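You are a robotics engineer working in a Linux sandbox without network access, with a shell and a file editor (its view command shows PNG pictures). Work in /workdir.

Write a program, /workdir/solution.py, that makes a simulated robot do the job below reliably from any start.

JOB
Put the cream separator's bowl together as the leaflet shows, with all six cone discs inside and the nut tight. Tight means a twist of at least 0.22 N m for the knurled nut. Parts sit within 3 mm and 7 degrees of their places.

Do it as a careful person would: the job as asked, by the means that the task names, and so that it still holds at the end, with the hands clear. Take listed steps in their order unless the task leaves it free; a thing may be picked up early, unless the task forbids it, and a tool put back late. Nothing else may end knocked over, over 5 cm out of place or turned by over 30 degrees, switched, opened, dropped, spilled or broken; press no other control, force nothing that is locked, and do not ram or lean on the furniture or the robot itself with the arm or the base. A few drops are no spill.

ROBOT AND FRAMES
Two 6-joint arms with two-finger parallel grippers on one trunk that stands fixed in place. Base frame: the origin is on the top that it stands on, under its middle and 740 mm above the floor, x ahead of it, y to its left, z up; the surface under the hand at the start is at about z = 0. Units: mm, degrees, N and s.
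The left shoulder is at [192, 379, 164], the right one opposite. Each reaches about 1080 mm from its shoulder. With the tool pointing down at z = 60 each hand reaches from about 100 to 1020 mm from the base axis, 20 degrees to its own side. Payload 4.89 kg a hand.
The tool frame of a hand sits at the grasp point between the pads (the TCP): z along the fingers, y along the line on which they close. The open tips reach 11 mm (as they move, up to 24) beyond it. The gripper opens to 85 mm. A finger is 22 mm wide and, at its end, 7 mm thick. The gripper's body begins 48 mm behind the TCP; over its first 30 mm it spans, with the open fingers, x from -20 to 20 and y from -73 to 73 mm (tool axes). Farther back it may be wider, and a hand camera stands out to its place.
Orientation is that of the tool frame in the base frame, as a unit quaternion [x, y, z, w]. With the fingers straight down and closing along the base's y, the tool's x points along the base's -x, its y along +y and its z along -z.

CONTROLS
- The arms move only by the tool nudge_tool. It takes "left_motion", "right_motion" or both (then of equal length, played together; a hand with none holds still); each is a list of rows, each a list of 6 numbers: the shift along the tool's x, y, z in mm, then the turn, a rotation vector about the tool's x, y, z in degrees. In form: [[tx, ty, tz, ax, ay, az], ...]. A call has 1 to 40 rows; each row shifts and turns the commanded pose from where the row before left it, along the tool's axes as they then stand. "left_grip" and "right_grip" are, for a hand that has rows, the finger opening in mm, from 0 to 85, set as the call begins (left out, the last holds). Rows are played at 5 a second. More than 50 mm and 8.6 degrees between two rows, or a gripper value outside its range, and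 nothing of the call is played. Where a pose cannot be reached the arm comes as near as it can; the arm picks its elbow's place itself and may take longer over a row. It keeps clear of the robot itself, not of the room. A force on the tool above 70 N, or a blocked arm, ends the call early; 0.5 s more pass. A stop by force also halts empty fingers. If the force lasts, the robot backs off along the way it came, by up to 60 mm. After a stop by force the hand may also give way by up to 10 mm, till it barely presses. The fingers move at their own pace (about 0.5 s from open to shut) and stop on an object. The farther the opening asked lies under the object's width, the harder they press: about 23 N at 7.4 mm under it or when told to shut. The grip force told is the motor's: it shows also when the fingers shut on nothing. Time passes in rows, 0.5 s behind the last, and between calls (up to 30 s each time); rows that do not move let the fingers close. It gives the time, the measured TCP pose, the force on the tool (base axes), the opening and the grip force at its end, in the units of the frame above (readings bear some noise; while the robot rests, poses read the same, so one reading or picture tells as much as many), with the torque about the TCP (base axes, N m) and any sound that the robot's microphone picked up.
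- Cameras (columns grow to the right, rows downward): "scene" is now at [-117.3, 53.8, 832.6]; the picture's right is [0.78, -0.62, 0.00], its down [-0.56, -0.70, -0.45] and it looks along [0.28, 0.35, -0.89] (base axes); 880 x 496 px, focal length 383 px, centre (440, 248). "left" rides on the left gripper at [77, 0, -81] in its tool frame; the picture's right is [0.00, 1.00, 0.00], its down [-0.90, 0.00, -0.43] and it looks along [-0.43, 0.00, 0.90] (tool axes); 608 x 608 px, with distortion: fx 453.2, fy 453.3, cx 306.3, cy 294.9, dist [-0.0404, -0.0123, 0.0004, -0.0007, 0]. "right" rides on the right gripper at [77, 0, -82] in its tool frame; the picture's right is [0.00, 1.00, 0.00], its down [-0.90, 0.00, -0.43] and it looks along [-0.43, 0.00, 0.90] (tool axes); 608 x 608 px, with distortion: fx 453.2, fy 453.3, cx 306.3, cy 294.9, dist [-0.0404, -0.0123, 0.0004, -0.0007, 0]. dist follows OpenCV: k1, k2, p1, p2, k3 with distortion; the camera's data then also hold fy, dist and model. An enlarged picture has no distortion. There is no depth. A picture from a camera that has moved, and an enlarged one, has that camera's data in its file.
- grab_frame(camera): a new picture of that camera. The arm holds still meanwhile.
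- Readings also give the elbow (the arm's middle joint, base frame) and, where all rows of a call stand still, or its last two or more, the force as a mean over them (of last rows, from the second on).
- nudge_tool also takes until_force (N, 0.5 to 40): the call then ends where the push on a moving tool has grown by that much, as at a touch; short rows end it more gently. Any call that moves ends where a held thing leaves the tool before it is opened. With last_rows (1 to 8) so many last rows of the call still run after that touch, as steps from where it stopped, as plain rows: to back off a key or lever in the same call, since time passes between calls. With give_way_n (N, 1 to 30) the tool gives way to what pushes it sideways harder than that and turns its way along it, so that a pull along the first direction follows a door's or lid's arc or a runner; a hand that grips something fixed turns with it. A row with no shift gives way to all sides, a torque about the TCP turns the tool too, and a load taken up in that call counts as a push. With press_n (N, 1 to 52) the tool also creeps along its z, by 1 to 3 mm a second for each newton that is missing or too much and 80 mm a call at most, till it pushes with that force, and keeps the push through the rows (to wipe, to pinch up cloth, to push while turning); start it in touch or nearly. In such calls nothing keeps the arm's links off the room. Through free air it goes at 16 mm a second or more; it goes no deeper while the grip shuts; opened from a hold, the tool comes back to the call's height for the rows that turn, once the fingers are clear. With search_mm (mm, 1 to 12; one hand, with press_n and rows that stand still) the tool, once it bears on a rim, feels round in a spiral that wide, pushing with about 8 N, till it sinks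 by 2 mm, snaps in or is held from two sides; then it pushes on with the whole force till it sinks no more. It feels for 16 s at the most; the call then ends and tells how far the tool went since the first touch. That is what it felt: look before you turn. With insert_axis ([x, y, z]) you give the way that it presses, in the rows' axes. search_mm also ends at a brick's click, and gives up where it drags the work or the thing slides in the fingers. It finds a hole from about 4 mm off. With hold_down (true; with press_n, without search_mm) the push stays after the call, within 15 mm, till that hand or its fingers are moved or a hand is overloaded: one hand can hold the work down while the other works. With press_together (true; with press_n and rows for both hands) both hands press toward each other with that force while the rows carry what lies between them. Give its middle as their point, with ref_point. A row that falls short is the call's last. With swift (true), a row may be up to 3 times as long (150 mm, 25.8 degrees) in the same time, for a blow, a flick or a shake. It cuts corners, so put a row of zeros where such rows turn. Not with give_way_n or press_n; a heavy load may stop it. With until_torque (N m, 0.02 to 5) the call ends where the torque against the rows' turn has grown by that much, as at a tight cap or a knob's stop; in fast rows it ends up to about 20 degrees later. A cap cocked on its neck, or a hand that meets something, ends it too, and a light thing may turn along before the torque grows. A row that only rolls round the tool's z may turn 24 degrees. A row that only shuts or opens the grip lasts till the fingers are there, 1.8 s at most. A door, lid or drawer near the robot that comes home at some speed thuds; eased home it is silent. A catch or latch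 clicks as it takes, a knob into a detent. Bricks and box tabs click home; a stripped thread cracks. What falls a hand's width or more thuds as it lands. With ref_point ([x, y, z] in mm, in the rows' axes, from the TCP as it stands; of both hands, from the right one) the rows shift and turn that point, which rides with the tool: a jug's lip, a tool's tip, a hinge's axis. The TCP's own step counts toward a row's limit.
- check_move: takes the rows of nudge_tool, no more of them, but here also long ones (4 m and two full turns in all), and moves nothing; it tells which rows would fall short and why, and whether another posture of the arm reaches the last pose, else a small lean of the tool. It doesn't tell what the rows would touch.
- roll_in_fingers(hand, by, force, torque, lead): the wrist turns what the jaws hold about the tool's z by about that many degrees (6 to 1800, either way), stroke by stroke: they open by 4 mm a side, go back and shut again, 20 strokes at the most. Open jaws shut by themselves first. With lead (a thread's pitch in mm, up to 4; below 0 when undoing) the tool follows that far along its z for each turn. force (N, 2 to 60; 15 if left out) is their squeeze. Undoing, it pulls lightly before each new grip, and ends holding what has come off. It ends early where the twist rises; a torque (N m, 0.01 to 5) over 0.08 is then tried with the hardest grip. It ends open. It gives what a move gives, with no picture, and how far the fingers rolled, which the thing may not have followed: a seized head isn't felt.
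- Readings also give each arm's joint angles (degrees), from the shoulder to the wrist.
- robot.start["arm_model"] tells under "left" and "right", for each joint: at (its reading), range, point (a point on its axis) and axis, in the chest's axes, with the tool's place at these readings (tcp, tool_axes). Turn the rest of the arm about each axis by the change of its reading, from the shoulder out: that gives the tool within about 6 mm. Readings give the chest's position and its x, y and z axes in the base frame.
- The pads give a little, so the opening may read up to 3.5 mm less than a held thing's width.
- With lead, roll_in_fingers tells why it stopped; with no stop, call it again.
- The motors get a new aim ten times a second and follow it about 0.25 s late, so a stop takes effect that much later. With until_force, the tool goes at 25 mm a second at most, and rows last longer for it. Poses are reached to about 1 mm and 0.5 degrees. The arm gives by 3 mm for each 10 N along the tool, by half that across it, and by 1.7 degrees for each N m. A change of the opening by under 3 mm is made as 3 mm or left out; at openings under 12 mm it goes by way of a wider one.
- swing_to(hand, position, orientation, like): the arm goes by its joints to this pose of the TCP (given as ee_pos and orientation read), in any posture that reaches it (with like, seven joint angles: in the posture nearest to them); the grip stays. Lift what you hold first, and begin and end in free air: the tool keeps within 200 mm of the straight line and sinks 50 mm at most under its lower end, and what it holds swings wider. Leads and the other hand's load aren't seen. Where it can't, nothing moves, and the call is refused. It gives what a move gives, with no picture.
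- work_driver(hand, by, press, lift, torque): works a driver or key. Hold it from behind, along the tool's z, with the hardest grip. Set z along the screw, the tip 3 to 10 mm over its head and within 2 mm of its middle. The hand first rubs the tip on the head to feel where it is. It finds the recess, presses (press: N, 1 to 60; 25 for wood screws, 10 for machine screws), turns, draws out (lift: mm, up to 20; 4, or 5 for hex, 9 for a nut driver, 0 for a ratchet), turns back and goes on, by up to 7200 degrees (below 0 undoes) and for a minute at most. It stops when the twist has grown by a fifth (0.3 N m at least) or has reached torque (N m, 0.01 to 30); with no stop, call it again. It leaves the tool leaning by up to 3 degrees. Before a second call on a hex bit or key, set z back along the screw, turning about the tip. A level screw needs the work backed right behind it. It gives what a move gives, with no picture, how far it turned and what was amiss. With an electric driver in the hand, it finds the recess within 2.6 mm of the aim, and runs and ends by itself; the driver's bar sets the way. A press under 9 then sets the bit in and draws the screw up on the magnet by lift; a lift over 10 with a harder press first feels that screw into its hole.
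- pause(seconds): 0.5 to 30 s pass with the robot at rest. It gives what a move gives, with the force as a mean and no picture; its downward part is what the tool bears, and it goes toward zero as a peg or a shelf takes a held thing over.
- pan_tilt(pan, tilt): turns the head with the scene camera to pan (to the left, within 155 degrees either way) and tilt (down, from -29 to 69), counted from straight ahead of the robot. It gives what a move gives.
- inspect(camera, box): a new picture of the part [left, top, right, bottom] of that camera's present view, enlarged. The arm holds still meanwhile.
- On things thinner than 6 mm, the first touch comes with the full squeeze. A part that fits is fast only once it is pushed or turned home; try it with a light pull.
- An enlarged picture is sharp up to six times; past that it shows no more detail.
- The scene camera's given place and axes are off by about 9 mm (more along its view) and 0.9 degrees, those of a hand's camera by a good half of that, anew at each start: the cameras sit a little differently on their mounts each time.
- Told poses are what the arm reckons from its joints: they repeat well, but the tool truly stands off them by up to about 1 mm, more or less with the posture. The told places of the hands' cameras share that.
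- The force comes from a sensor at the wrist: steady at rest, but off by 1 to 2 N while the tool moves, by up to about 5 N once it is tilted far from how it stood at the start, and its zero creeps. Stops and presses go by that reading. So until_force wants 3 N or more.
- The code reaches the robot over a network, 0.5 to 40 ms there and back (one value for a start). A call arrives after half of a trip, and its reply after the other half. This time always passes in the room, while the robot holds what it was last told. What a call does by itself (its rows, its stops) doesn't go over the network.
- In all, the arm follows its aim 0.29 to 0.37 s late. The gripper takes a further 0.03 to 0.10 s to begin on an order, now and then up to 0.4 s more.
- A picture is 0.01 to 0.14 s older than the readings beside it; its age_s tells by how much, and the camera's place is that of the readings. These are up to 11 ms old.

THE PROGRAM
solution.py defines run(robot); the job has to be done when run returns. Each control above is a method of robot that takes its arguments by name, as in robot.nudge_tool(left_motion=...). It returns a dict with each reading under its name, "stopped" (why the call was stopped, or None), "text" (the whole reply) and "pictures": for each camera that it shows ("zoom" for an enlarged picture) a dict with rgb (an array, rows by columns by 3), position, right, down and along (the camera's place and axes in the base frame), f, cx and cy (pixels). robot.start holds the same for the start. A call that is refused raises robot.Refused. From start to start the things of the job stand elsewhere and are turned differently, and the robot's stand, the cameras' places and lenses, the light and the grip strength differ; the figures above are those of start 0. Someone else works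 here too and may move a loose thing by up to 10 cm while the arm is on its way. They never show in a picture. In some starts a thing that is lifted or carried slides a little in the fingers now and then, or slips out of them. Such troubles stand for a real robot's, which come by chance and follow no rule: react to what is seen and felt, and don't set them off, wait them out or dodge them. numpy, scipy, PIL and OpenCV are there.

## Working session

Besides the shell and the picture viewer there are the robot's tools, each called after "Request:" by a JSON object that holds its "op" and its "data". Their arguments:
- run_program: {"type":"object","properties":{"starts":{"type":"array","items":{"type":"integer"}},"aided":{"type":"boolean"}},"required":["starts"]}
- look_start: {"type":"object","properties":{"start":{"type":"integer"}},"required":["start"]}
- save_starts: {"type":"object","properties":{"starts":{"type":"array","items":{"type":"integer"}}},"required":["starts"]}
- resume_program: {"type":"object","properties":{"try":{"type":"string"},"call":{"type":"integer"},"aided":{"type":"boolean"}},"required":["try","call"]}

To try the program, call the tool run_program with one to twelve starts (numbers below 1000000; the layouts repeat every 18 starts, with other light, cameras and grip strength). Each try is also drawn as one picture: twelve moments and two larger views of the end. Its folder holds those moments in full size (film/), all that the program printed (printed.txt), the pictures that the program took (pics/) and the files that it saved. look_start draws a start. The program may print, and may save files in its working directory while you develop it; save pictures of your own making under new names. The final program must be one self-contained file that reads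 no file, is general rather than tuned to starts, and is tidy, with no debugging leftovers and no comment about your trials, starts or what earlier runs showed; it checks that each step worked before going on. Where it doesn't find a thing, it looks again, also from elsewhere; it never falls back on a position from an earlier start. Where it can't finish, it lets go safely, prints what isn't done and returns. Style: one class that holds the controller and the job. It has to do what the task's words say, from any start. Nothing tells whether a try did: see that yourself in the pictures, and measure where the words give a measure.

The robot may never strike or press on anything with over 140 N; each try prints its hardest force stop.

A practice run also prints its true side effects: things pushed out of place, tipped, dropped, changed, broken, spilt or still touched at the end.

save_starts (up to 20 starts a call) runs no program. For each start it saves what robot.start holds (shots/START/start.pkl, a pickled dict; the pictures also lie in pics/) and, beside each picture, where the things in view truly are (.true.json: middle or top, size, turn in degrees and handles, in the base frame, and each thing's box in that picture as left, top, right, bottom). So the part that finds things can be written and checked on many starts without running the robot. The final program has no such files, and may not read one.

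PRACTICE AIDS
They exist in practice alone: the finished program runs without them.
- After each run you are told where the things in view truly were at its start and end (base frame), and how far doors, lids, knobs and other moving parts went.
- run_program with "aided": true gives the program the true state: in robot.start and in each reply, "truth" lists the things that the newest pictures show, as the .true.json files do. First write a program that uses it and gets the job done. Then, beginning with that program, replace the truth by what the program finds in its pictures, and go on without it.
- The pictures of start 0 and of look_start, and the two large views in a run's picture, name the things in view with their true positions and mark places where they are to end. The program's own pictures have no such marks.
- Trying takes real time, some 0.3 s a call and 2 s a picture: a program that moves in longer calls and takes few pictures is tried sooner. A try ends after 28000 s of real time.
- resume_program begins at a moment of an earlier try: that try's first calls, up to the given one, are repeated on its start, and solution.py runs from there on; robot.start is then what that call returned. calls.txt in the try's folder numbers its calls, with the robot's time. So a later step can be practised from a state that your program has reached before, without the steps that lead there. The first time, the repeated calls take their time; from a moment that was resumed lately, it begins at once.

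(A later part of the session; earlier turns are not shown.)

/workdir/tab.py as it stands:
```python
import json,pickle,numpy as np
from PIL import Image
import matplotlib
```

View /workdir/pics/all0.png

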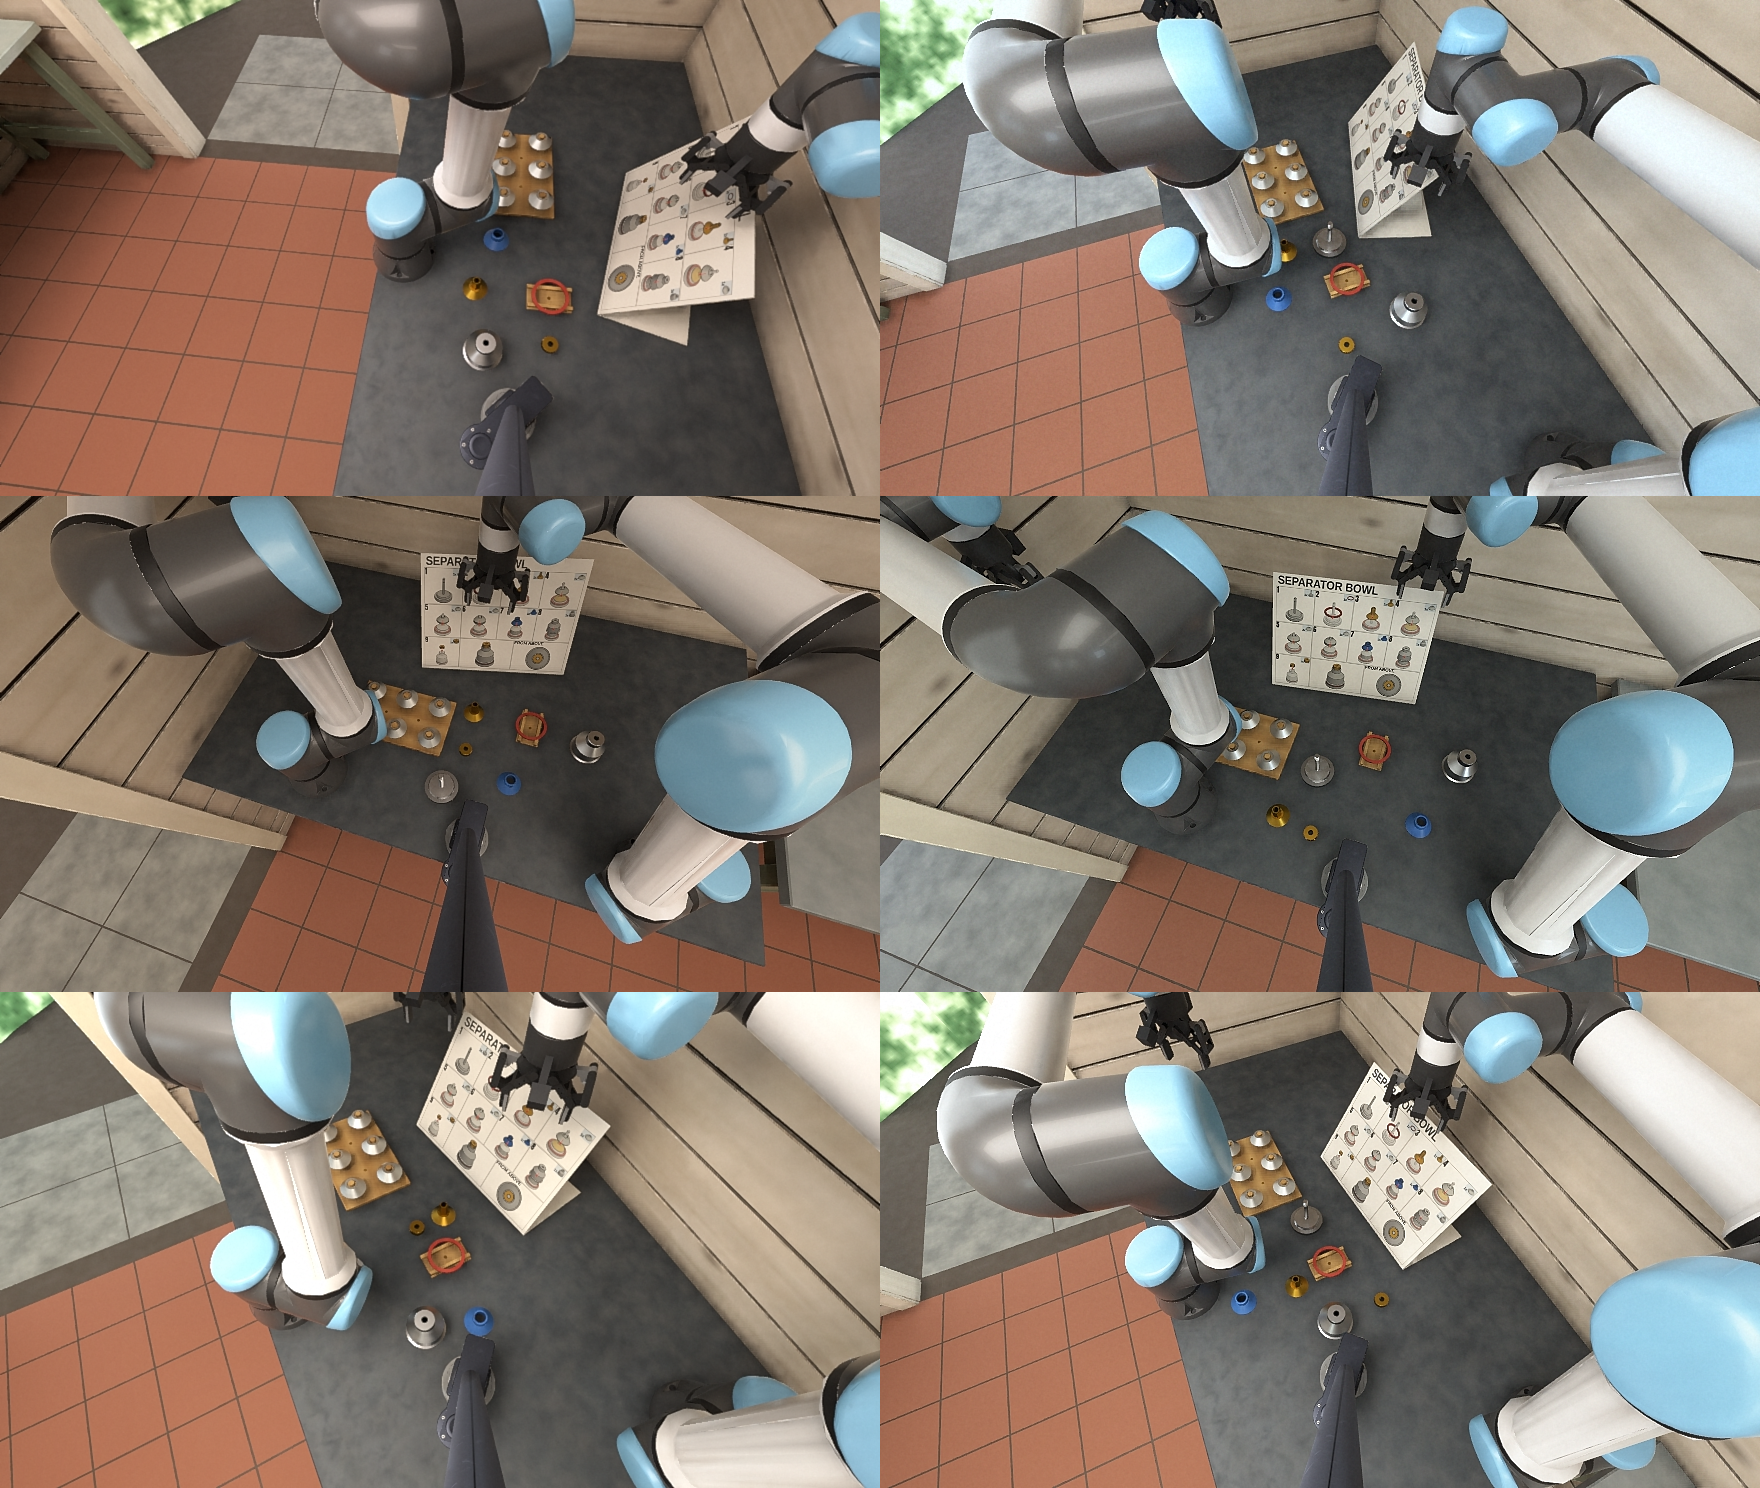

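View /workdir/pics/all1.png

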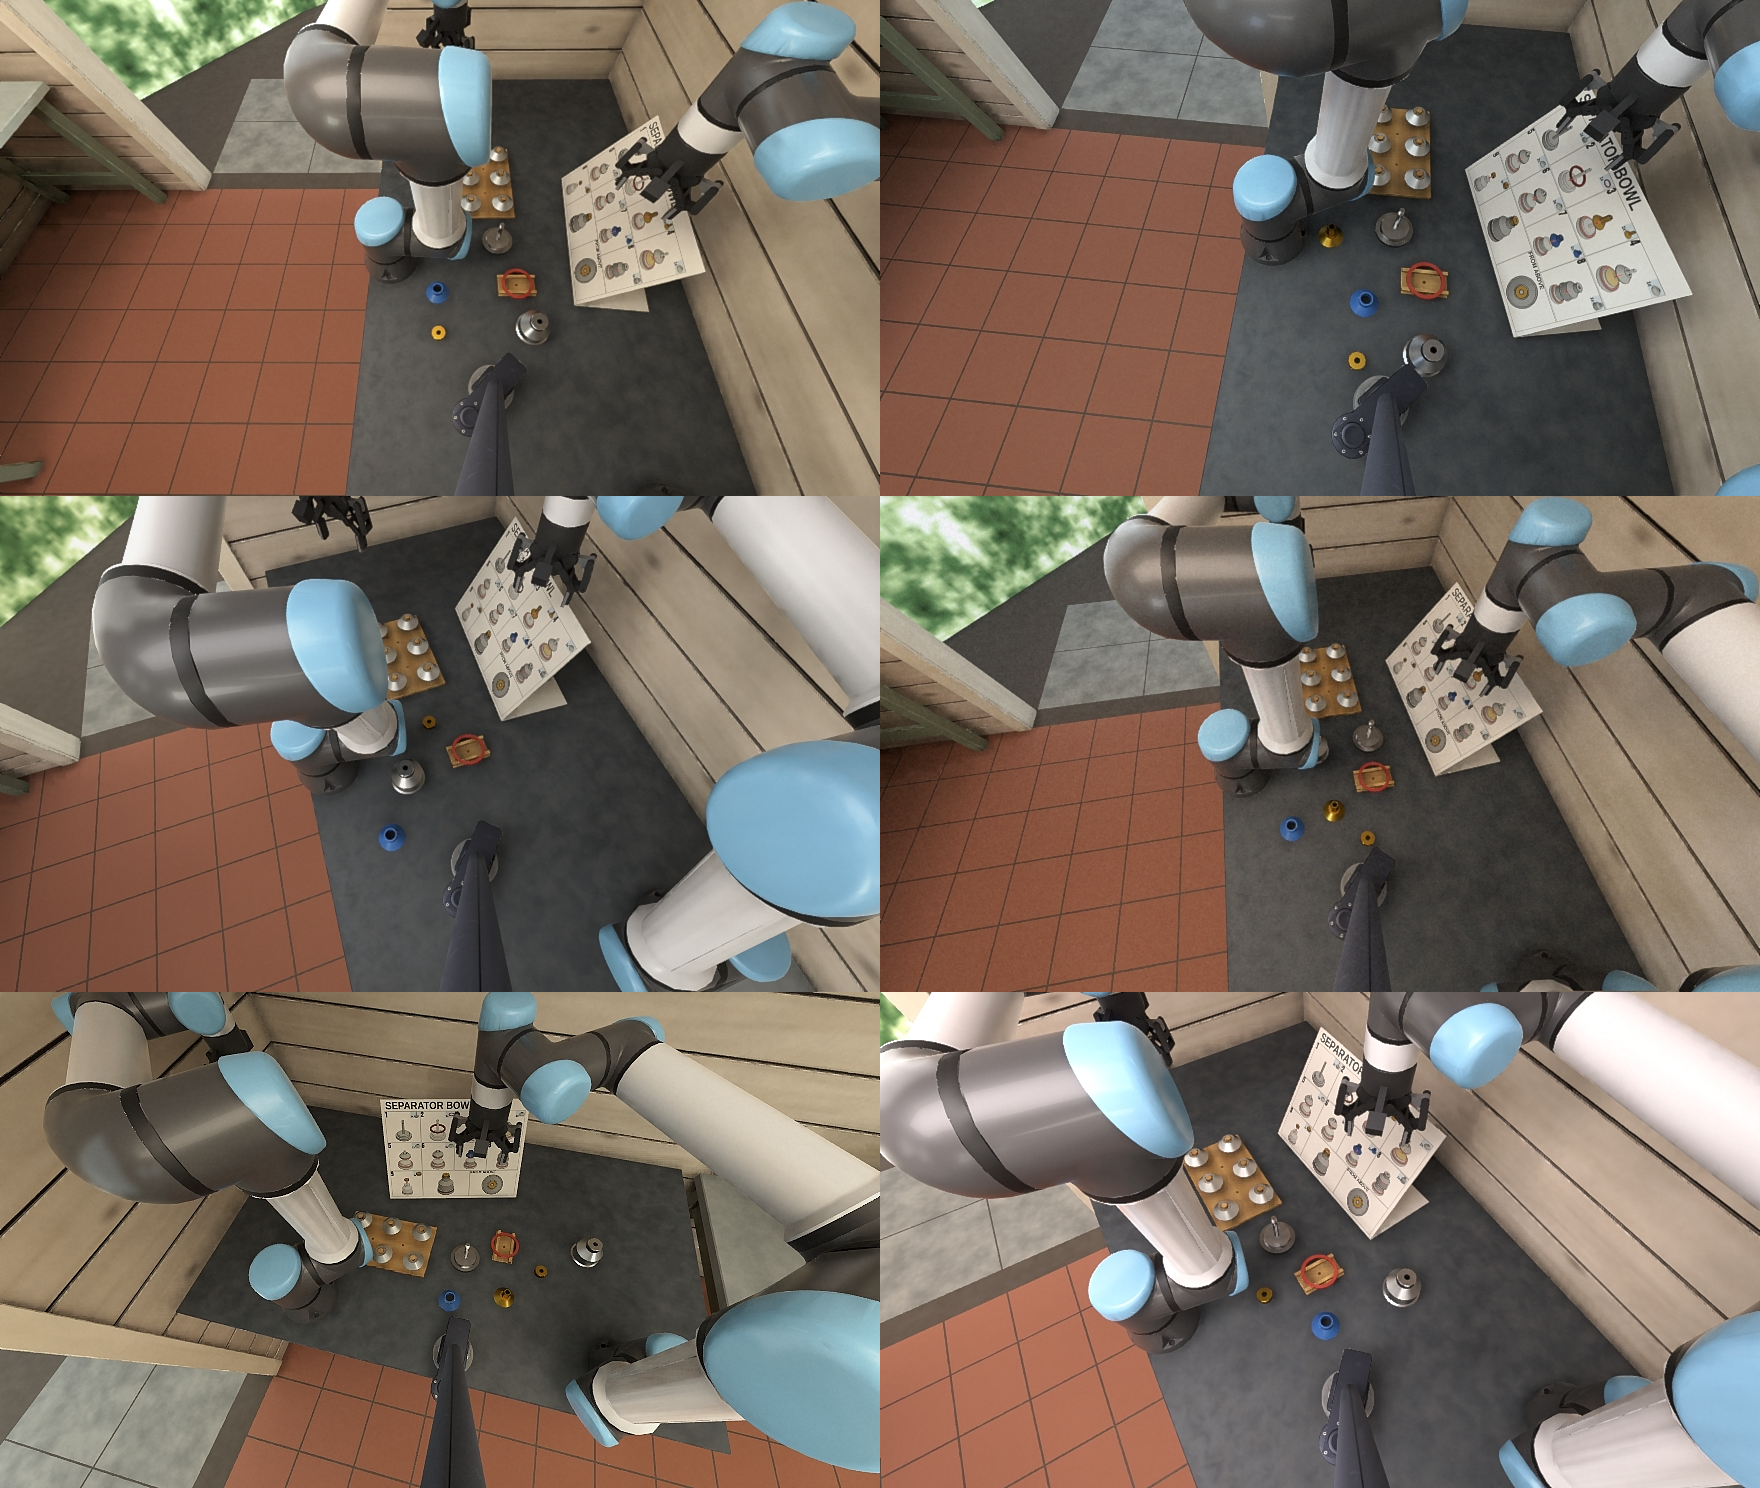

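View /workdir/pics/all2.png

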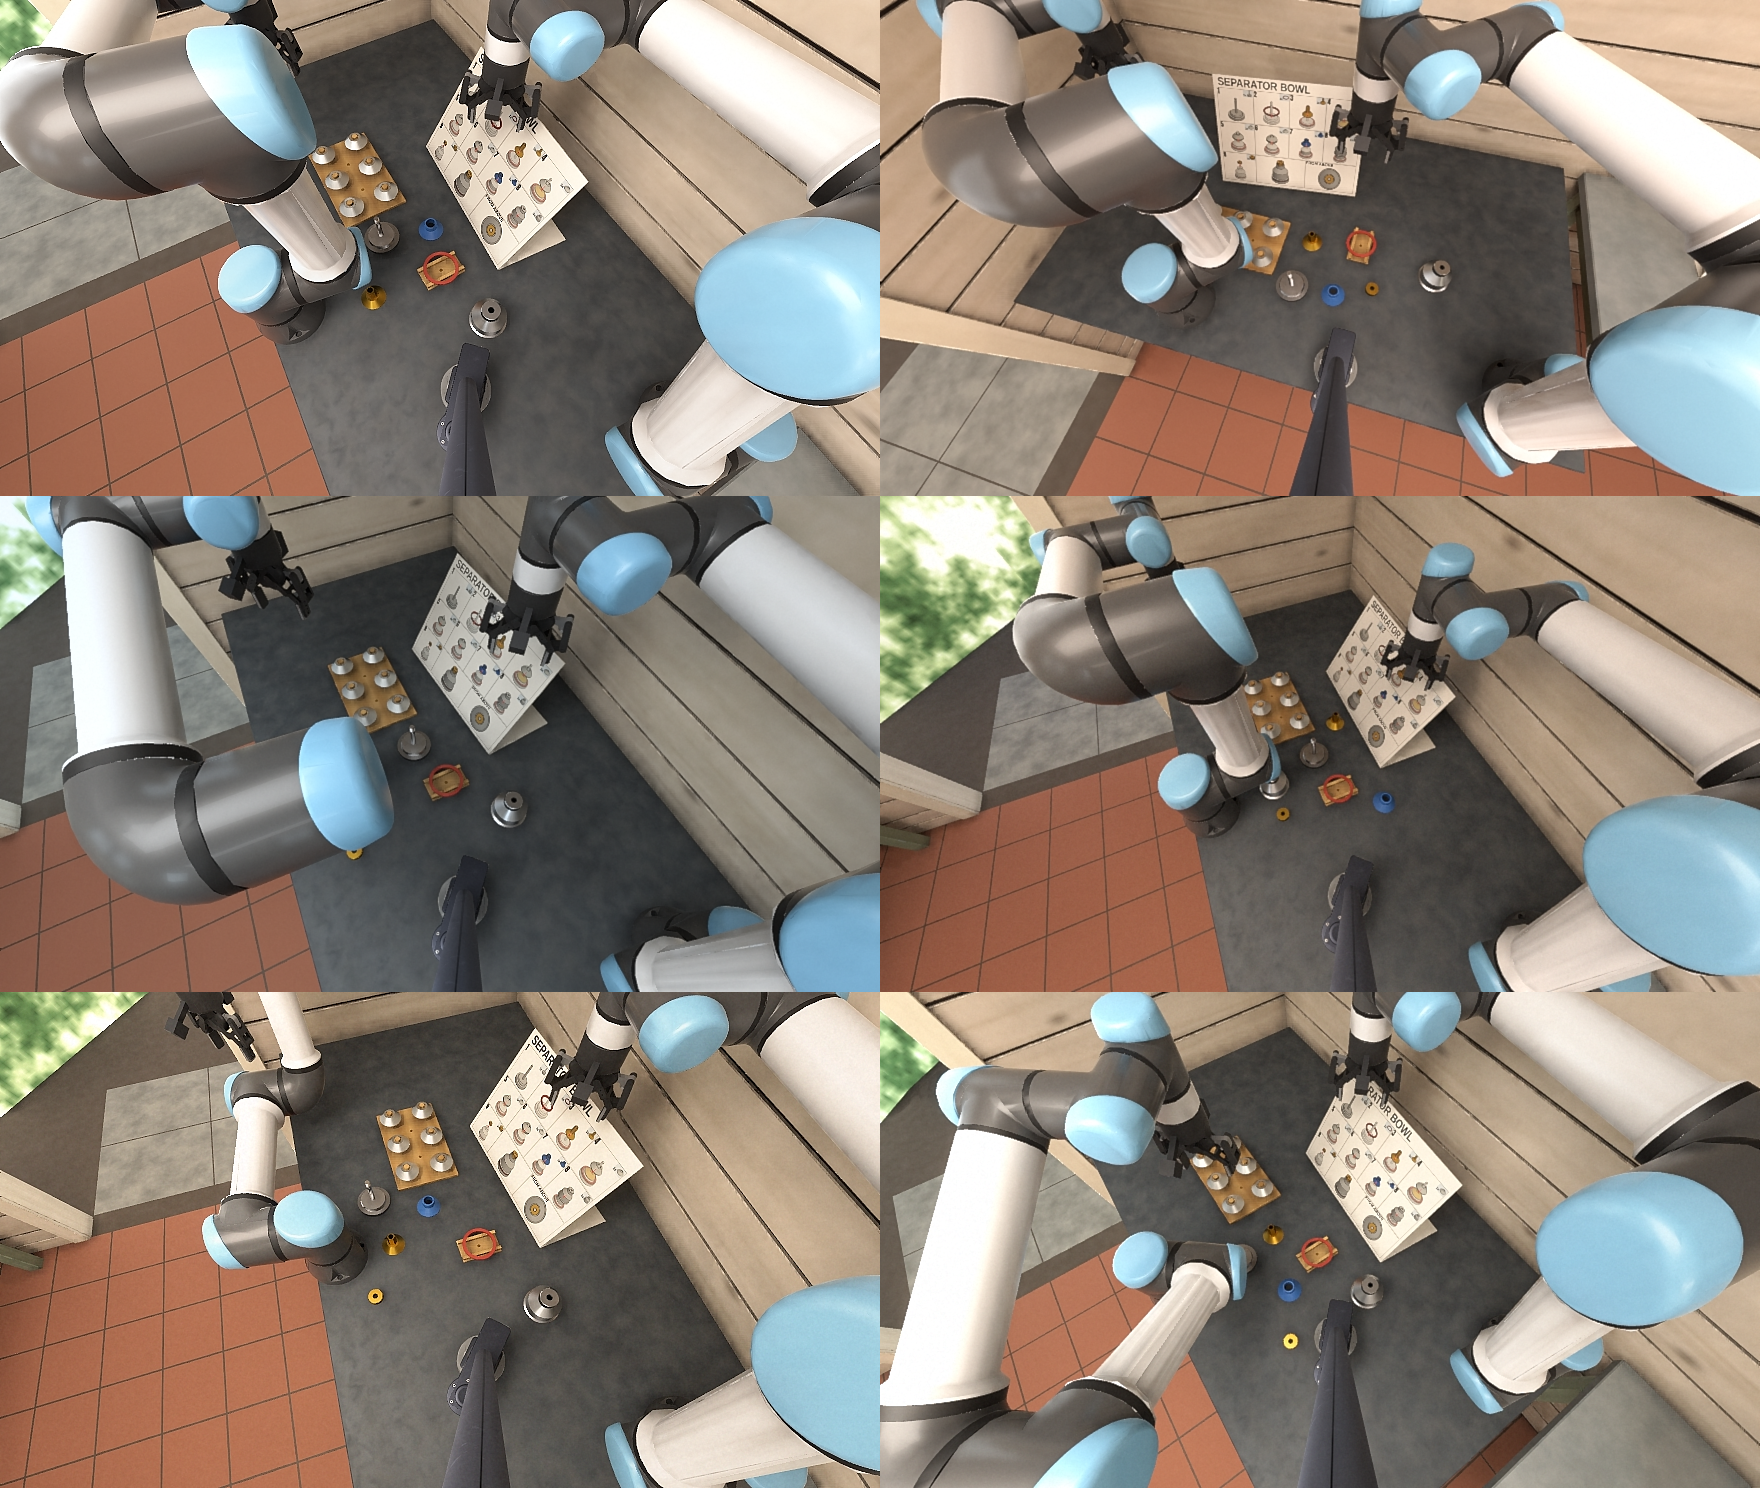

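```bash
cd /workdir; rm tab.py; cat > solution.py <<'E'
import json
def run(robot):
    T=robot.start['truth']
    print(T)
    r=robot.inspect(camera='scene',box=[385,70,570,215])
    print(r['text'])
    print({k:v for k,v in r['pictures']['zoom'].items() if k!='rgb'}, r['pictures']['zoom']['rgb'].shape)
    for b in ([390,85,480,145],[475,85,565,145],[390,115,480,175],[475,115,565,175],[390,150,480,210],[475,150,565,210],[340,205,430,290],[400,235,480,305],[460,220,530,290],[545,235,615,305],[375,295,455,355],[505,295,575,365]):
        robot.inspect(camera='scene',box=b)
E
```

```text
(no output)
```

Request:
{"op": "run_program", "data": {"starts": [3], "aided": true}}

```text
start 3: the program ran to its end; ended at 1 s after 13 calls; force stops 0; side effects: none; picture: runs/003_start3/film.png
truly, at the start (base frame, mm): separator bowl base middle [238.0, 136.0, 52.0], turned 96.0 degrees; cone disc middle [224.0, 264.0, 36.0], turned -90.0 degrees; cone disc middle [224.0, 360.0, 36.0], turned -79.0 degrees; cone disc middle [320.0, 264.0, 36.0], turned -57.0 degrees; cone disc middle [320.0, 360.0, 36.0], turned -46.0 degrees; disc carrier middle [101.0, 195.0, 25.0], turned 62.0 degrees; top disc middle [179.0, -138.0, 17.0], turned -10.0 degrees; sealing ring middle [340.0, 10.0, 17.0], turned -90.0 degrees; bowl hood middle [358.0, -210.0, 36.0], turned -169.0 degrees; knurled nut middle [82.0, 104.0, 8.0], turned 124.0 degrees; leaflet middle [589.0, 153.0, 133.0], turned -83.0 degrees
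truly, at the end (base frame, mm): separator bowl base middle [238.0, 136.0, 52.0], turned 96.0 degrees; cone disc middle [224.0, 264.0, 36.0], turned -90.0 degrees; cone disc middle [224.0, 360.0, 36.0], turned -79.0 degrees; cone disc middle [320.0, 264.0, 36.0], turned -57.0 degrees; cone disc middle [320.0, 360.0, 36.0], turned -46.0 degrees; disc carrier middle [101.0, 195.0, 25.0], turned 62.0 degrees; top disc middle [179.0, -138.0, 17.0], turned -10.0 degrees; sealing ring middle [340.0, 10.0, 17.0], turned -90.0 degrees; bowl hood middle [358.0, -210.0, 36.0], turned -169.0 degrees; knurled nut middle [82.0, 104.0, 8.0], turned 124.0 degrees; leaflet middle [589.0, 153.0, 133.0], turned -83.0 degrees
[{'name': 'separator bowl base', 'centre': [238.0, 136.0, 52.0], 'size': [86.0, 86.0, 103.0], 'yaw': 96.0, 'tilt': 0, 'foot_top_z': [0.0, 103.0]}, {'name': 'cone disc', 'centre': [224.0, 264.0, 36.0], 'size': [60.0, 60.0, 19.0], 'yaw': -90.0, 'tilt': 0, 'foot_top_z': [27.0, 46.0]}, {'name': 'cone disc', 'centre': [224.0, 360.0, 36.0], 'size': [60.0, 60.0, 19.0], 'yaw': -79.0, 'tilt': 0, 'foot_top_z': [27.0, 46.0]}, {'name': 'cone disc', 'centre': [320.0, 264.0, 36.0], 'size': [60.0, 60.0, 19.0], 'yaw': -57.0, 'tilt': 0, 'foot_top_z': [27.0, 46.0]}, {'name': 'cone disc', 'centre': [320.0, 360.0, 36.0], 'size': [60.0, 60.0, 19.0], 'yaw': -46.0, 'tilt': 0, 'foot_top_z': [27.0, 46.0]}, {'name': 'disc carrier', 'centre': [101.0, 195.0, 25.0], 'size': [56.0, 56.0, 49.0], 'yaw': 62.0, 'tilt': 0, 'foot_top_z': [0.0, 49.0]}, {'name': 'top disc', 'centre': [179.0, -138.0, 17.0], 'size': [60.0, 60.0, 33.0], 'yaw': -10.0, 'tilt': 0, 'foot_top_z': [0.0, 33.0]}, {'name': 'sealing ring', 'centre': [340.0, 10.0, 17.0], 'size': [84.0, 84.0, 5.0], 'yaw': -90.0, 'tilt': 0, 'foot_top_z':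 [14.0, 19.0]}, {'name': 'bowl hood', 'centre': [358.0, -210.0, 36.0], 'size': [80.0, 80.0, 72.0], 'yaw': -169.0, 'tilt': 0, 'foot_top_z': [0.0, 72.0]}, {'name': 'knurled nut', 'centre': [82.0, 104.0, 8.0], 'size': [34.0, 34.0, 15.0], 'yaw': 124.0, 'tilt': 0, 'foot_top_z': [0.0, 15.0]}, {'name': 'leaflet', 'centre': [589.0, 153.0, 133.0], 'size': [420.0, 193.0, 265.0], 'yaw': -83.0, 'tilt': 0, 'foot_top_z': [0.0, 265.0]}]
3.42 times; it has an f, cx and cy of its own
{'position': array([-93.9,  19.6, 832.8]), 'right': array([ 0.2849, -0.9586,  0.    ]), 'down': array([-0.8541, -0.2539, -0.454 ]), 'along': array([ 0.4352,  0.1293, -0.891 ]), 'f': 1193.6, 'cx': 311.7, 'cy': 608.9, 'age_s': 0.092} (496, 880, 3)
```

```bash
cd /workdir; ls -R runs/003_start3; cat runs/003_start3/calls.txt
```

```text
runs/003_start3:
calls.txt
film
film.png
pics
printed.txt
solution.py

runs/003_start3/film:
00_0s.png
01_0s.png
02_0s.png
03_0s.png
04_0s.png
05_0s.png
06_1s.png
07_1s.png
08_1s.png
09_1s.png
10_1s.png
11_1s.png

runs/003_start3/pics:
000_left.json
000_left.png
000_right.json
000_right.png
000_scene.json
000_scene.png
001_zoom.json
001_zoom.png
002_zoom.json
002_zoom.png
003_zoom.json
003_zoom.png
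004_zoom.json
004_zoom.png
005_zoom.json
005_zoom.png
006_zoom.json
006_zoom.png
007_zoom.json
007_zoom.png
008_zoom.json
008_zoom.png
009_zoom.json
009_zoom.png
010_zoom.json
010_zoom.png
011_zoom.json
011_zoom.png
012_zoom.json
012_zoom.png
013_zoom.json
013_zoom.png
1 0.1 s inspect
2 0.1 s inspect
3 0.2 s inspect
4 0.2 s inspect
5 0.3 s inspect
6 0.3 s inspect
7 0.3 s inspect
8 0.4 s inspect
9 0.5 s inspect
10 0.5 s inspect
11 0.6 s inspect
12 0.6 s inspect
13 0.7 s inspect
```

View /workdir/runs/003_start3/pics/001_zoom.png

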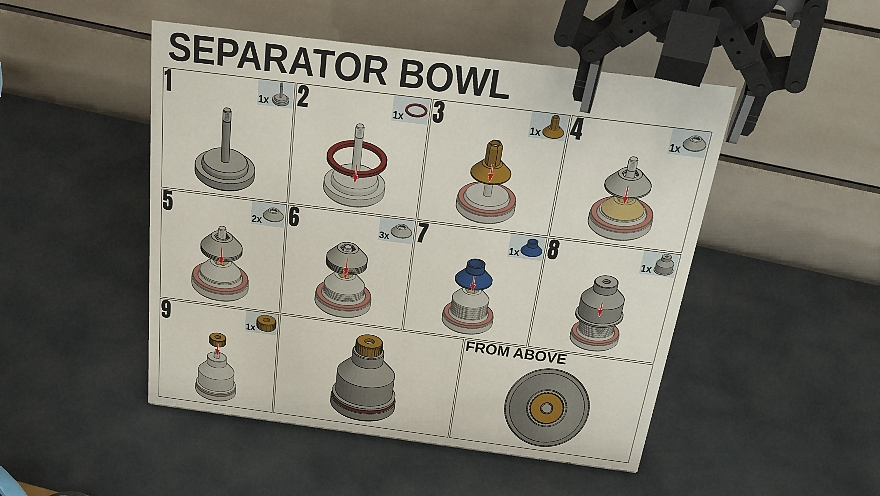

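```bash
cd /workdir; cat > mont.py <<'E'
import sys
from PIL import Image, ImageDraw
def mont(out,files,cols,scale=1.0,crop=None):
    ims=[Image.open(f).convert('RGB') for f in files]
    if crop: ims=[i.crop(crop) for i in ims]
    ims=[i.resize((int(i.width*scale),int(i.height*scale)),Image.LANCZOS) for i in ims]
    w=max(i.width for i in ims);h=max(i.height for i in ims)
    W=Image.new('RGB',(w*cols,h*((len(ims)+cols-1)//cols)))
    for k,i in enumerate(ims):
        ImageDraw.Draw(i).text((3,3),files[k].split('/')[-1][:-4],fill=(255,255,0))
        W.paste(i,(w*(k%cols),h*(k//cols)))
    W.save(out)
if __name__=='__main__':
    mont(sys.argv[1],sys.argv[4:],int(sys.argv[2]),float(sys.argv[3]))
E
python3 mont.py pics/m.png 2 0.9 runs/003_start3/pics/00[2-7]_zoom.png;python3 mont.py pics/m2.png 2 0.8 runs/003_start3/pics/00[89]_zoom.png runs/003_start3/pics/01*_zoom.png
```

```text
(no output)
```

View /workdir/pics/m.png

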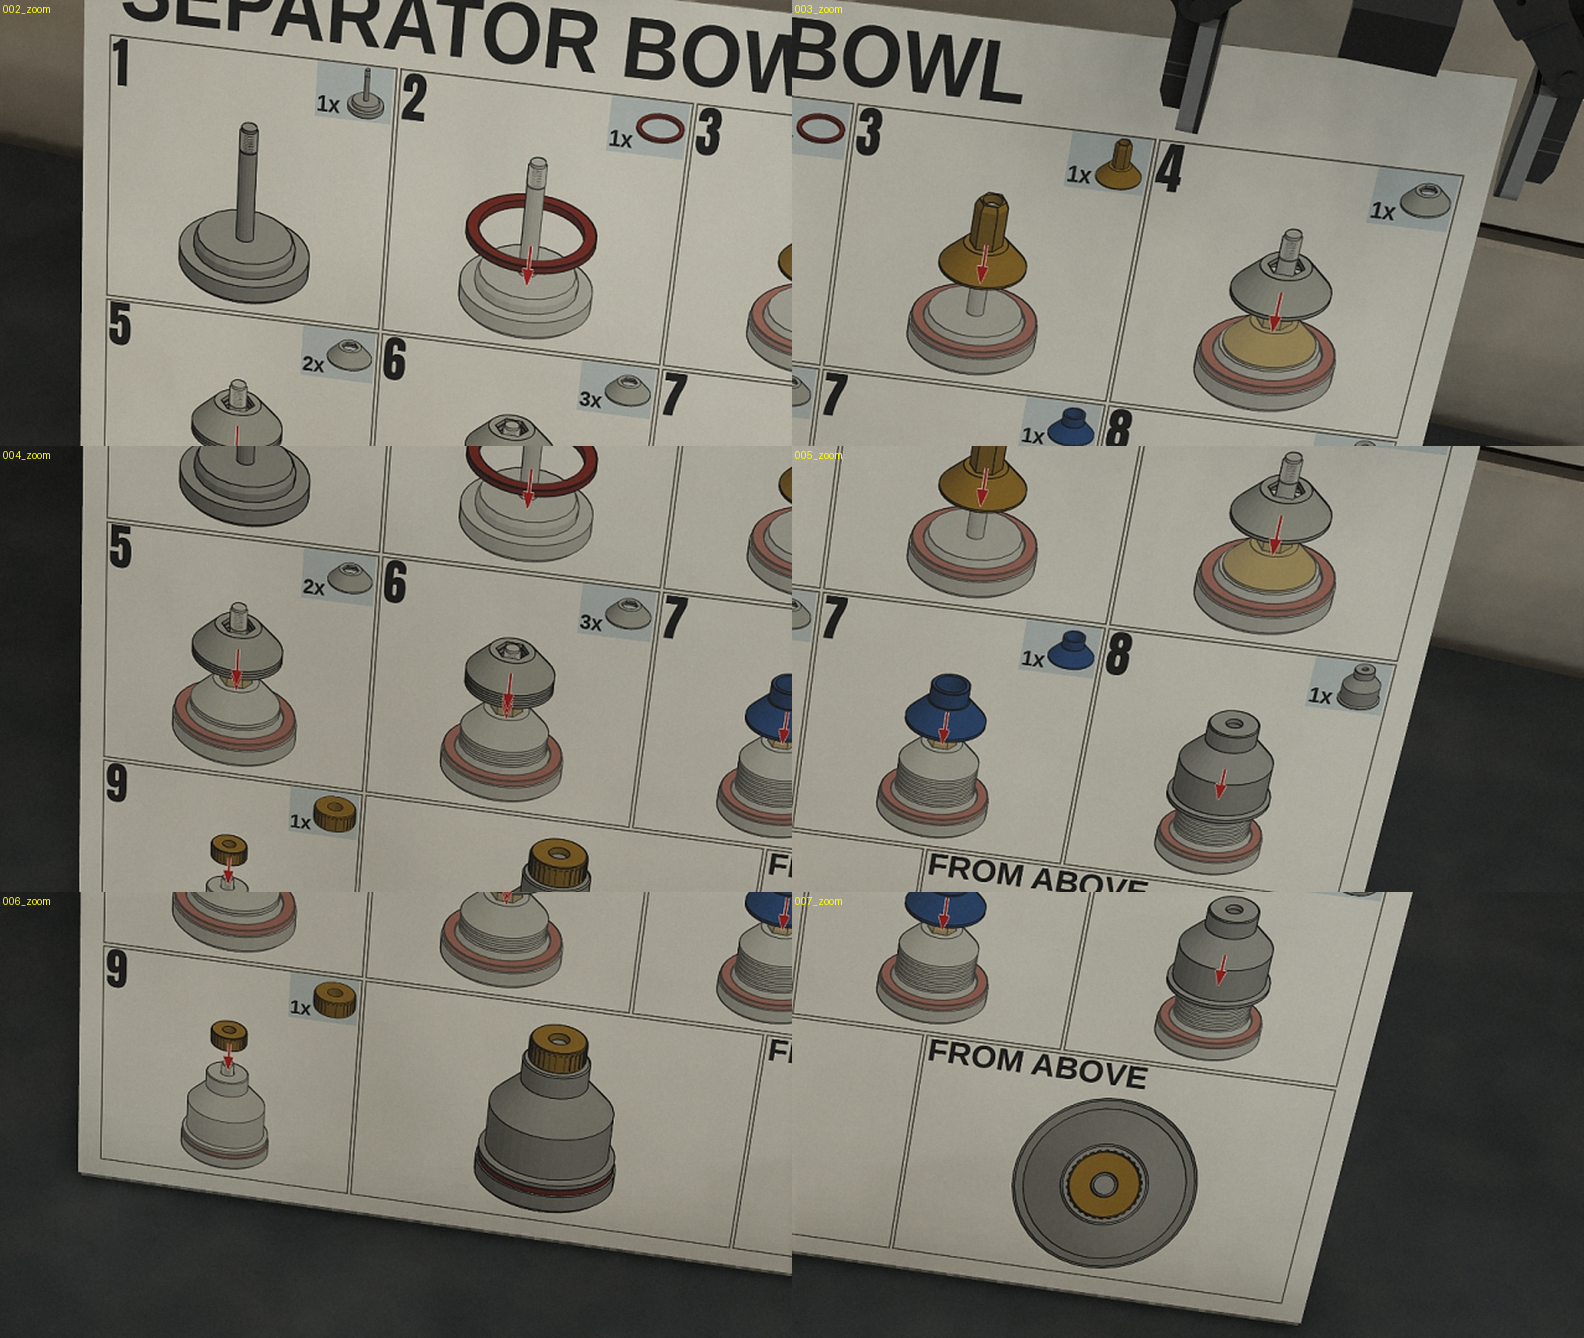

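View /workdir/pics/m2.png

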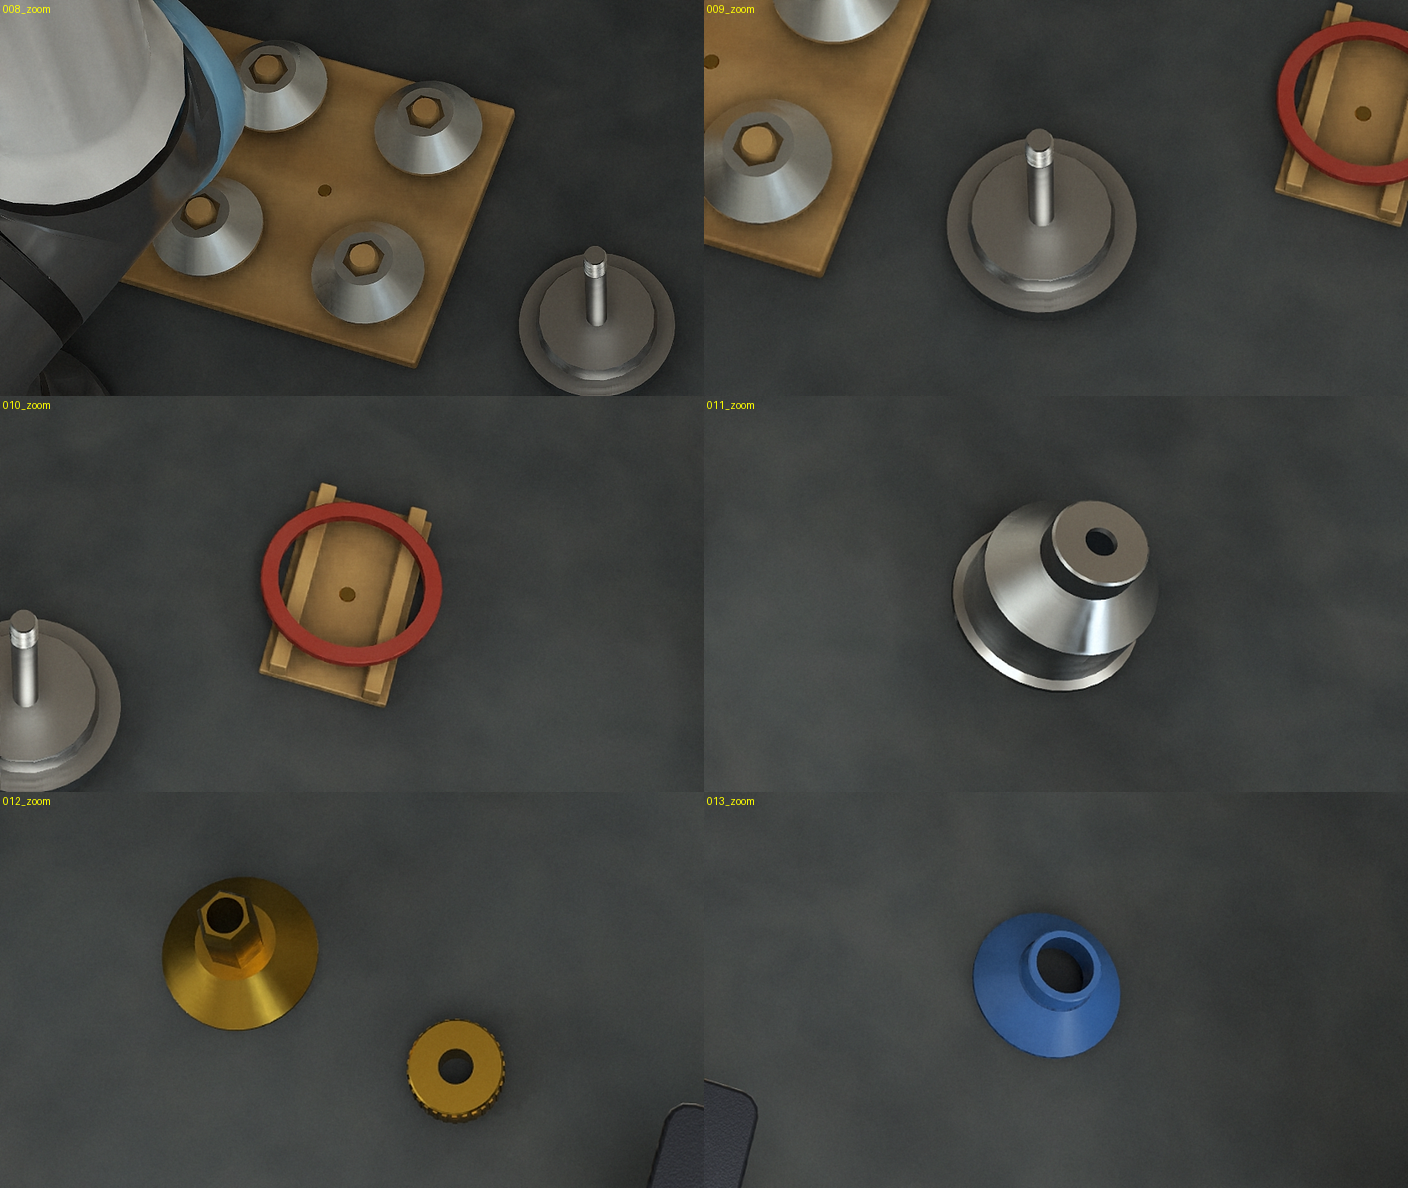

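```bash
cd /workdir; cat > geo.py <<'E'
import pickle,numpy as np
np.set_printoptions(precision=1,suppress=True,linewidth=200)
def load(s): return pickle.load(open(f'shots/{s}/start.pkl','rb'))
def back(p,u,v,z=0):
    d=p['along']+(u-p['cx'])/p['f']*p['right']+(v-p['cy'])/p['f']*p['down']
    return p['position']+d*(z-p['position'][2])/d[2]
if __name__=='__main__':
  for s,pts in {3:[(128,306),(715,177),(540,384),(390,145),(700,440)],10:[(178,320),(730,460),(688,180),(330,125),(453,358)],2:[(183,282),(765,468),(745,155),(350,90)],
              0:[(684,62),(410,55),(333,490),(800,490),(508,415)],1:[(497,42),(290,75),(328,490),(755,420)],14:[(453,77),(222,113),(330,490),(730,390)],17:[(410,38),(207,100),(370,490),(560,490),(640,400)],16:[(520,10),(285,60),(355,490),(750,320)]}.items():
    p=load(s)['pictures']['scene']
    print(s,[back(p,*q)[:2].round().tolist() for q in pts])
  for s in range(18):
    d=load(s); print(s,d['left_joint angles'],d['right_joint angles'])
  m=load(16)['arm_model']['left']; print(m)
E
python3 geo.py
```

```text
3 [[-61.0, 833.0], [775.0, -580.0], [49.0, -171.0], [617.0, 395.0], [35.0, -509.0]]
10 [[-64.0, 773.0], [-65.0, -663.0], [779.0, -687.0], [755.0, 658.0], [9.0, 4.0]]
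2 [[-48.0, 736.0], [-49.0, -688.0], [812.0, -696.0], [714.0, 586.0]]
0 [[1180.0, 420.0], [508.0, 998.0], [-321.0, 115.0], [353.0, -421.0], [19.0, 7.0]]
1 [[1231.0, 406.0], [730.0, 1012.0], [-261.0, 193.0], [223.0, -553.0]]
14 [[995.0, 354.0], [573.0, 1016.0], [-239.0, 197.0], [209.0, -537.0]]
17 [[1070.0, 349.0], [633.0, 963.0], [-331.0, 118.0], [-256.0, -276.0], [-48.0, -451.0]]
16 [[1184.0, 397.0], [575.0, 982.0], [-316.0, 105.0], [401.0, -521.0]]
0 [-72.7, -8.8, 0.0, 99.7, 90.9, 90.0, -72.7] [36.4, 16.6, 0.0, 79.8, 96.4, 90.0, 36.4]
1 [-40.9, -7.7, 0.0, 96.8, 89.1, 90.0, -40.9] [41.7, 9.3, 0.0, 90.7, 100.1, 90.0, 41.7]
2 [-41.0, -4.9, 0.0, 94.8, 89.9, 90.0, -41.1] [39.6, 20.4, 0.0, 75.8, 96.1, 90.0, 39.6]
3 [-74.2, -11.8, 0.0, 102.4, 90.5, 90.0, -74.1] [28.2, 20.3, 0.0, 68.9, 89.2, 90.1, 28.3]
4 [0.4, 14.6, 0.0, 84.4, 99.0, 90.0, 0.4] [39.1, 5.4, 0.0, 83.6, 89.1, 90.0, 39.1]
5 [-35.2, -11.6, 0.0, 104.0, 92.4, 90.0, -35.1] [34.1, 13.6, 0.0, 79.5, 93.1, 90.0, 34.1]
6 [-41.3, -10.3, 0.0, 105.3, 95.0, 90.0, -41.2] [40.2, 6.7, 0.0, 81.7, 88.4, 90.0, 40.3]
7 [-73.8, -10.1, 0.0, 111.4, 101.3, 90.0, -73.8] [40.0, 20.5, 0.0, 67.9, 88.4, 90.0, 39.9]
8 [-34.2, -17.7, 0.0, 105.3, 87.8, 90.0, -34.2] [39.4, 19.9, 0.0, 67.3, 87.2, 90.0, 39.4]
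9 [-36.0, -3.7, 0.0, 104.6, 101.0, 90.0, -36.0] [42.3, 9.3, 0.0, 82.5, 91.9, 90.0, 42.3]
10 [-43.9, -5.4, 0.0, 100.1, 94.7, 90.0, -43.9] [40.1, 6.6, 0.0, 86.4, 93.1, 90.0, 40.1]
11 [-34.0, -4.5, 0.0, 102.1, 97.6, 90.0, -34.0] [42.0, 8.9, 0.0, 82.1, 91.1, 90.0, 42.0]
12 [-34.9, -5.1, 0.0, 105.6, 100.5, 90.0, -34.9] [37.9, 18.3, 0.0, 78.1, 96.5, 90.0, 37.9]
13 [-45.8, -10.5, 0.0, 104.8, 94.3, 90.0, -45.8] [41.5, 8.5, 0.0, 84.0, 92.4, 90.0, 41.6]
14 [-41.0, -31.6, 0.0, 111.7, 80.2, 90.0, -41.0] [40.7, 7.3, 0.0, 81.7, 89.0, 90.0, 40.7]
15 [-48.6, -5.8, 0.0, 104.3, 98.6, 90.0, -48.6] [35.2, 15.5, 0.0, 84.1, 99.5, 89.9, 35.2]
16 [142.3, -93.2, 0.0, 79.1, -14.1, 90.0, 142.3] [36.0, 15.9, 0.0, 78.2, 94.1, 90.0, 36.0]
17 [-6.1, -47.3, 0.0, 122.9, 75.6, 90.0, -6.1] [34.8, 14.3, 0.0, 79.2, 93.5, 90.0, 34.8]
{'at': [142.28, -93.19, 0.0, 79.07, -14.11, 89.95, 142.34], 'range': [[-170.0, 170.0], [-95.0, 112.0], [0.0, 0.0], [2.0, 164.0], [-66.0, 273.0], [-170.0, 170.0], [-175.0, 175.0]], 'point': [[60.0, 420.0, 0.0], [-24.4, 529.2, 0.0], [-24.4, 529.2, 0.0], [391.4, 685.2, -23.6], [467.0, 743.7, 356.5], [389.3, 844.1, 356.5], [310.1, 783.0, 256.5]], 'axis': [[0.0, 0.0, -1.0], [0.6118, -0.791, 0.0], [0.0, 0.0, 0.0], [0.6118, -0.791, 0.0], [-0.6118, 0.791, 0.0], [-0.791, -0.6118, 0.0002], [0.0006, -0.0006, 1.0]], 'slides': [False, False, False, False, False, False, False], 'tcp': [310.0, 783.1, 114.5], 'tool_axes': [[-1.0, -0.0012, 0.0006], [-0.0012, 1.0, 0.0006], [-0.0006, 0.0006, -1.0]]}
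```

```bash
cd /workdir; cat > kin.py <<'E'
import numpy as np
from scipy.spatial.transform import Rotation as Rot
UP=np.array([0,0,1.])
def pose_R(yaw,tilt=0.,roll=0.):
    """yaw: azimuth (deg) in which the hand camera looks; tilt>0 leans so that the camera comes over the TCP"""
    R0=np.diag([-1.,1.,-1.])
    return Rot.from_euler('z',yaw,degrees=True).as_matrix()@R0@Rot.from_euler('y',tilt,degrees=True).as_matrix()@Rot.from_euler('x',roll,degrees=True).as_matrix()
def fk(model,q,chest):
    T=np.eye(4)
    for p,a,q0,qi in zip(model['point'],model['axis'],model['at'],q):
        a=np.array(a,float);p=np.array(p,float)
        if not a.any(): continue
        M=np.eye(4);M[:3,:3]=Rot.from_rotvec(a/np.linalg.norm(a)*np.radians(qi-q0)).as_matrix();M[:3,3]=p-M[:3,:3]@p
        T=T@M
    return T[:3,:3]@np.array(model['tcp'])+T[:3,3]+chest, T[:3,:3]@np.array(model['tool_axes']).T
def ik(hand,p,R):
    s=1. if hand=='right' else -1.
    B=np.array([60,-420*s,164.])
    X,Y,Z=R.T
    W=p-242*Z-B
    r=np.hypot(W[0],W[1])
    if r<134: return None
    phi=np.arctan2(W[1],W[0])-s*np.arcsin(134/r)
    u=np.array([np.cos(phi),np.sin(phi),0]);n=s*np.cross(UP,u)
    d=-s*np.cross(n,Z);d/=np.linalg.norm(d)
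    V=W-100*d
    a,h=V@u,V[2]
    c=(a*a+h*h-425**2-392**2)/(2*425*392)
    if abs(c)>1: return None
    q4=np.arccos(c)
    q2=np.arctan2(a,h)-np.arctan2(392*np.sin(q4),425+392*c)
    q5=q2+q4-np.arctan2(-d[2],d@u)
    q6=np.arccos(Z@n)
    q7=s*np.arctan2(-Y@d*-1,-X@d)
    return np.degrees([s*phi,q2,0,q4,q5,q6,q7])
if __name__=='__main__':
    from geo import load
    d=load(0)
    for h in('left','right'):
        for yaw,t,r in[(0,0,0),(30,0,0),(30,20,0),(-50,20,15)]:
            p=np.array([400,100,50.]);R=pose_R(yaw,t,r)
            q=ik(h,p,R);pp,RR=fk(d['arm_model'][h],q,np.array(d['chest position']))
            print(h,q,pp-p,np.degrees(Rot.from_matrix(RR.T@R).as_rotvec()), R@[77,0,-81])
E
python3 kin.py
```

```text
left [ 26.6  11.2   0.  126.3 137.5  90.   26.6] [-0.1 -0.1 -0.1] [ 0. -0. -0.] [-77.   0.  81.]
left [ 26.6  11.2   0.  126.3 137.5  90.   56.6] [-0.1 -0.1 -0.1] [ 0. -0. -0.] [-66.7 -38.5  81. ]
left [ 18.5  14.    0.  120.7 121.1  75.2  46.7] [-0.1 -0.1 -0.1] [ 0. -0.  0.] [-38.7 -22.3 102.5]
left [ 23.9  20.4   0.  109.5 105.6  85.  -24.5] [-0.2 -0.1 -0.1] [-0. -0.  0.] [-13.2  48.4  99.9]
right [ 44.4  28.3   0.  100.6 128.9  90.   44.4] [-0.1 -0.1 -0.1] [ 0. -0.  0.] [-77.   0.  81.]
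right [ 44.4  28.3   0.  100.6 128.9  90.   14.4] [-0.1 -0.  -0.1] [0. 0. 0.] [-66.7 -38.5  81. ]
right [ 42.6  36.    0.   84.1 100.6  85.7  11.9] [-0.  -0.  -0.1] [0. 0. 0.] [-38.7 -22.3 102.5]
right [ 37.   33.1   0.   91.3 107.5  71.6  81.6] [-0.1 -0.  -0. ] [ 0. -0.  0.] [-13.2  48.4  99.9]
```

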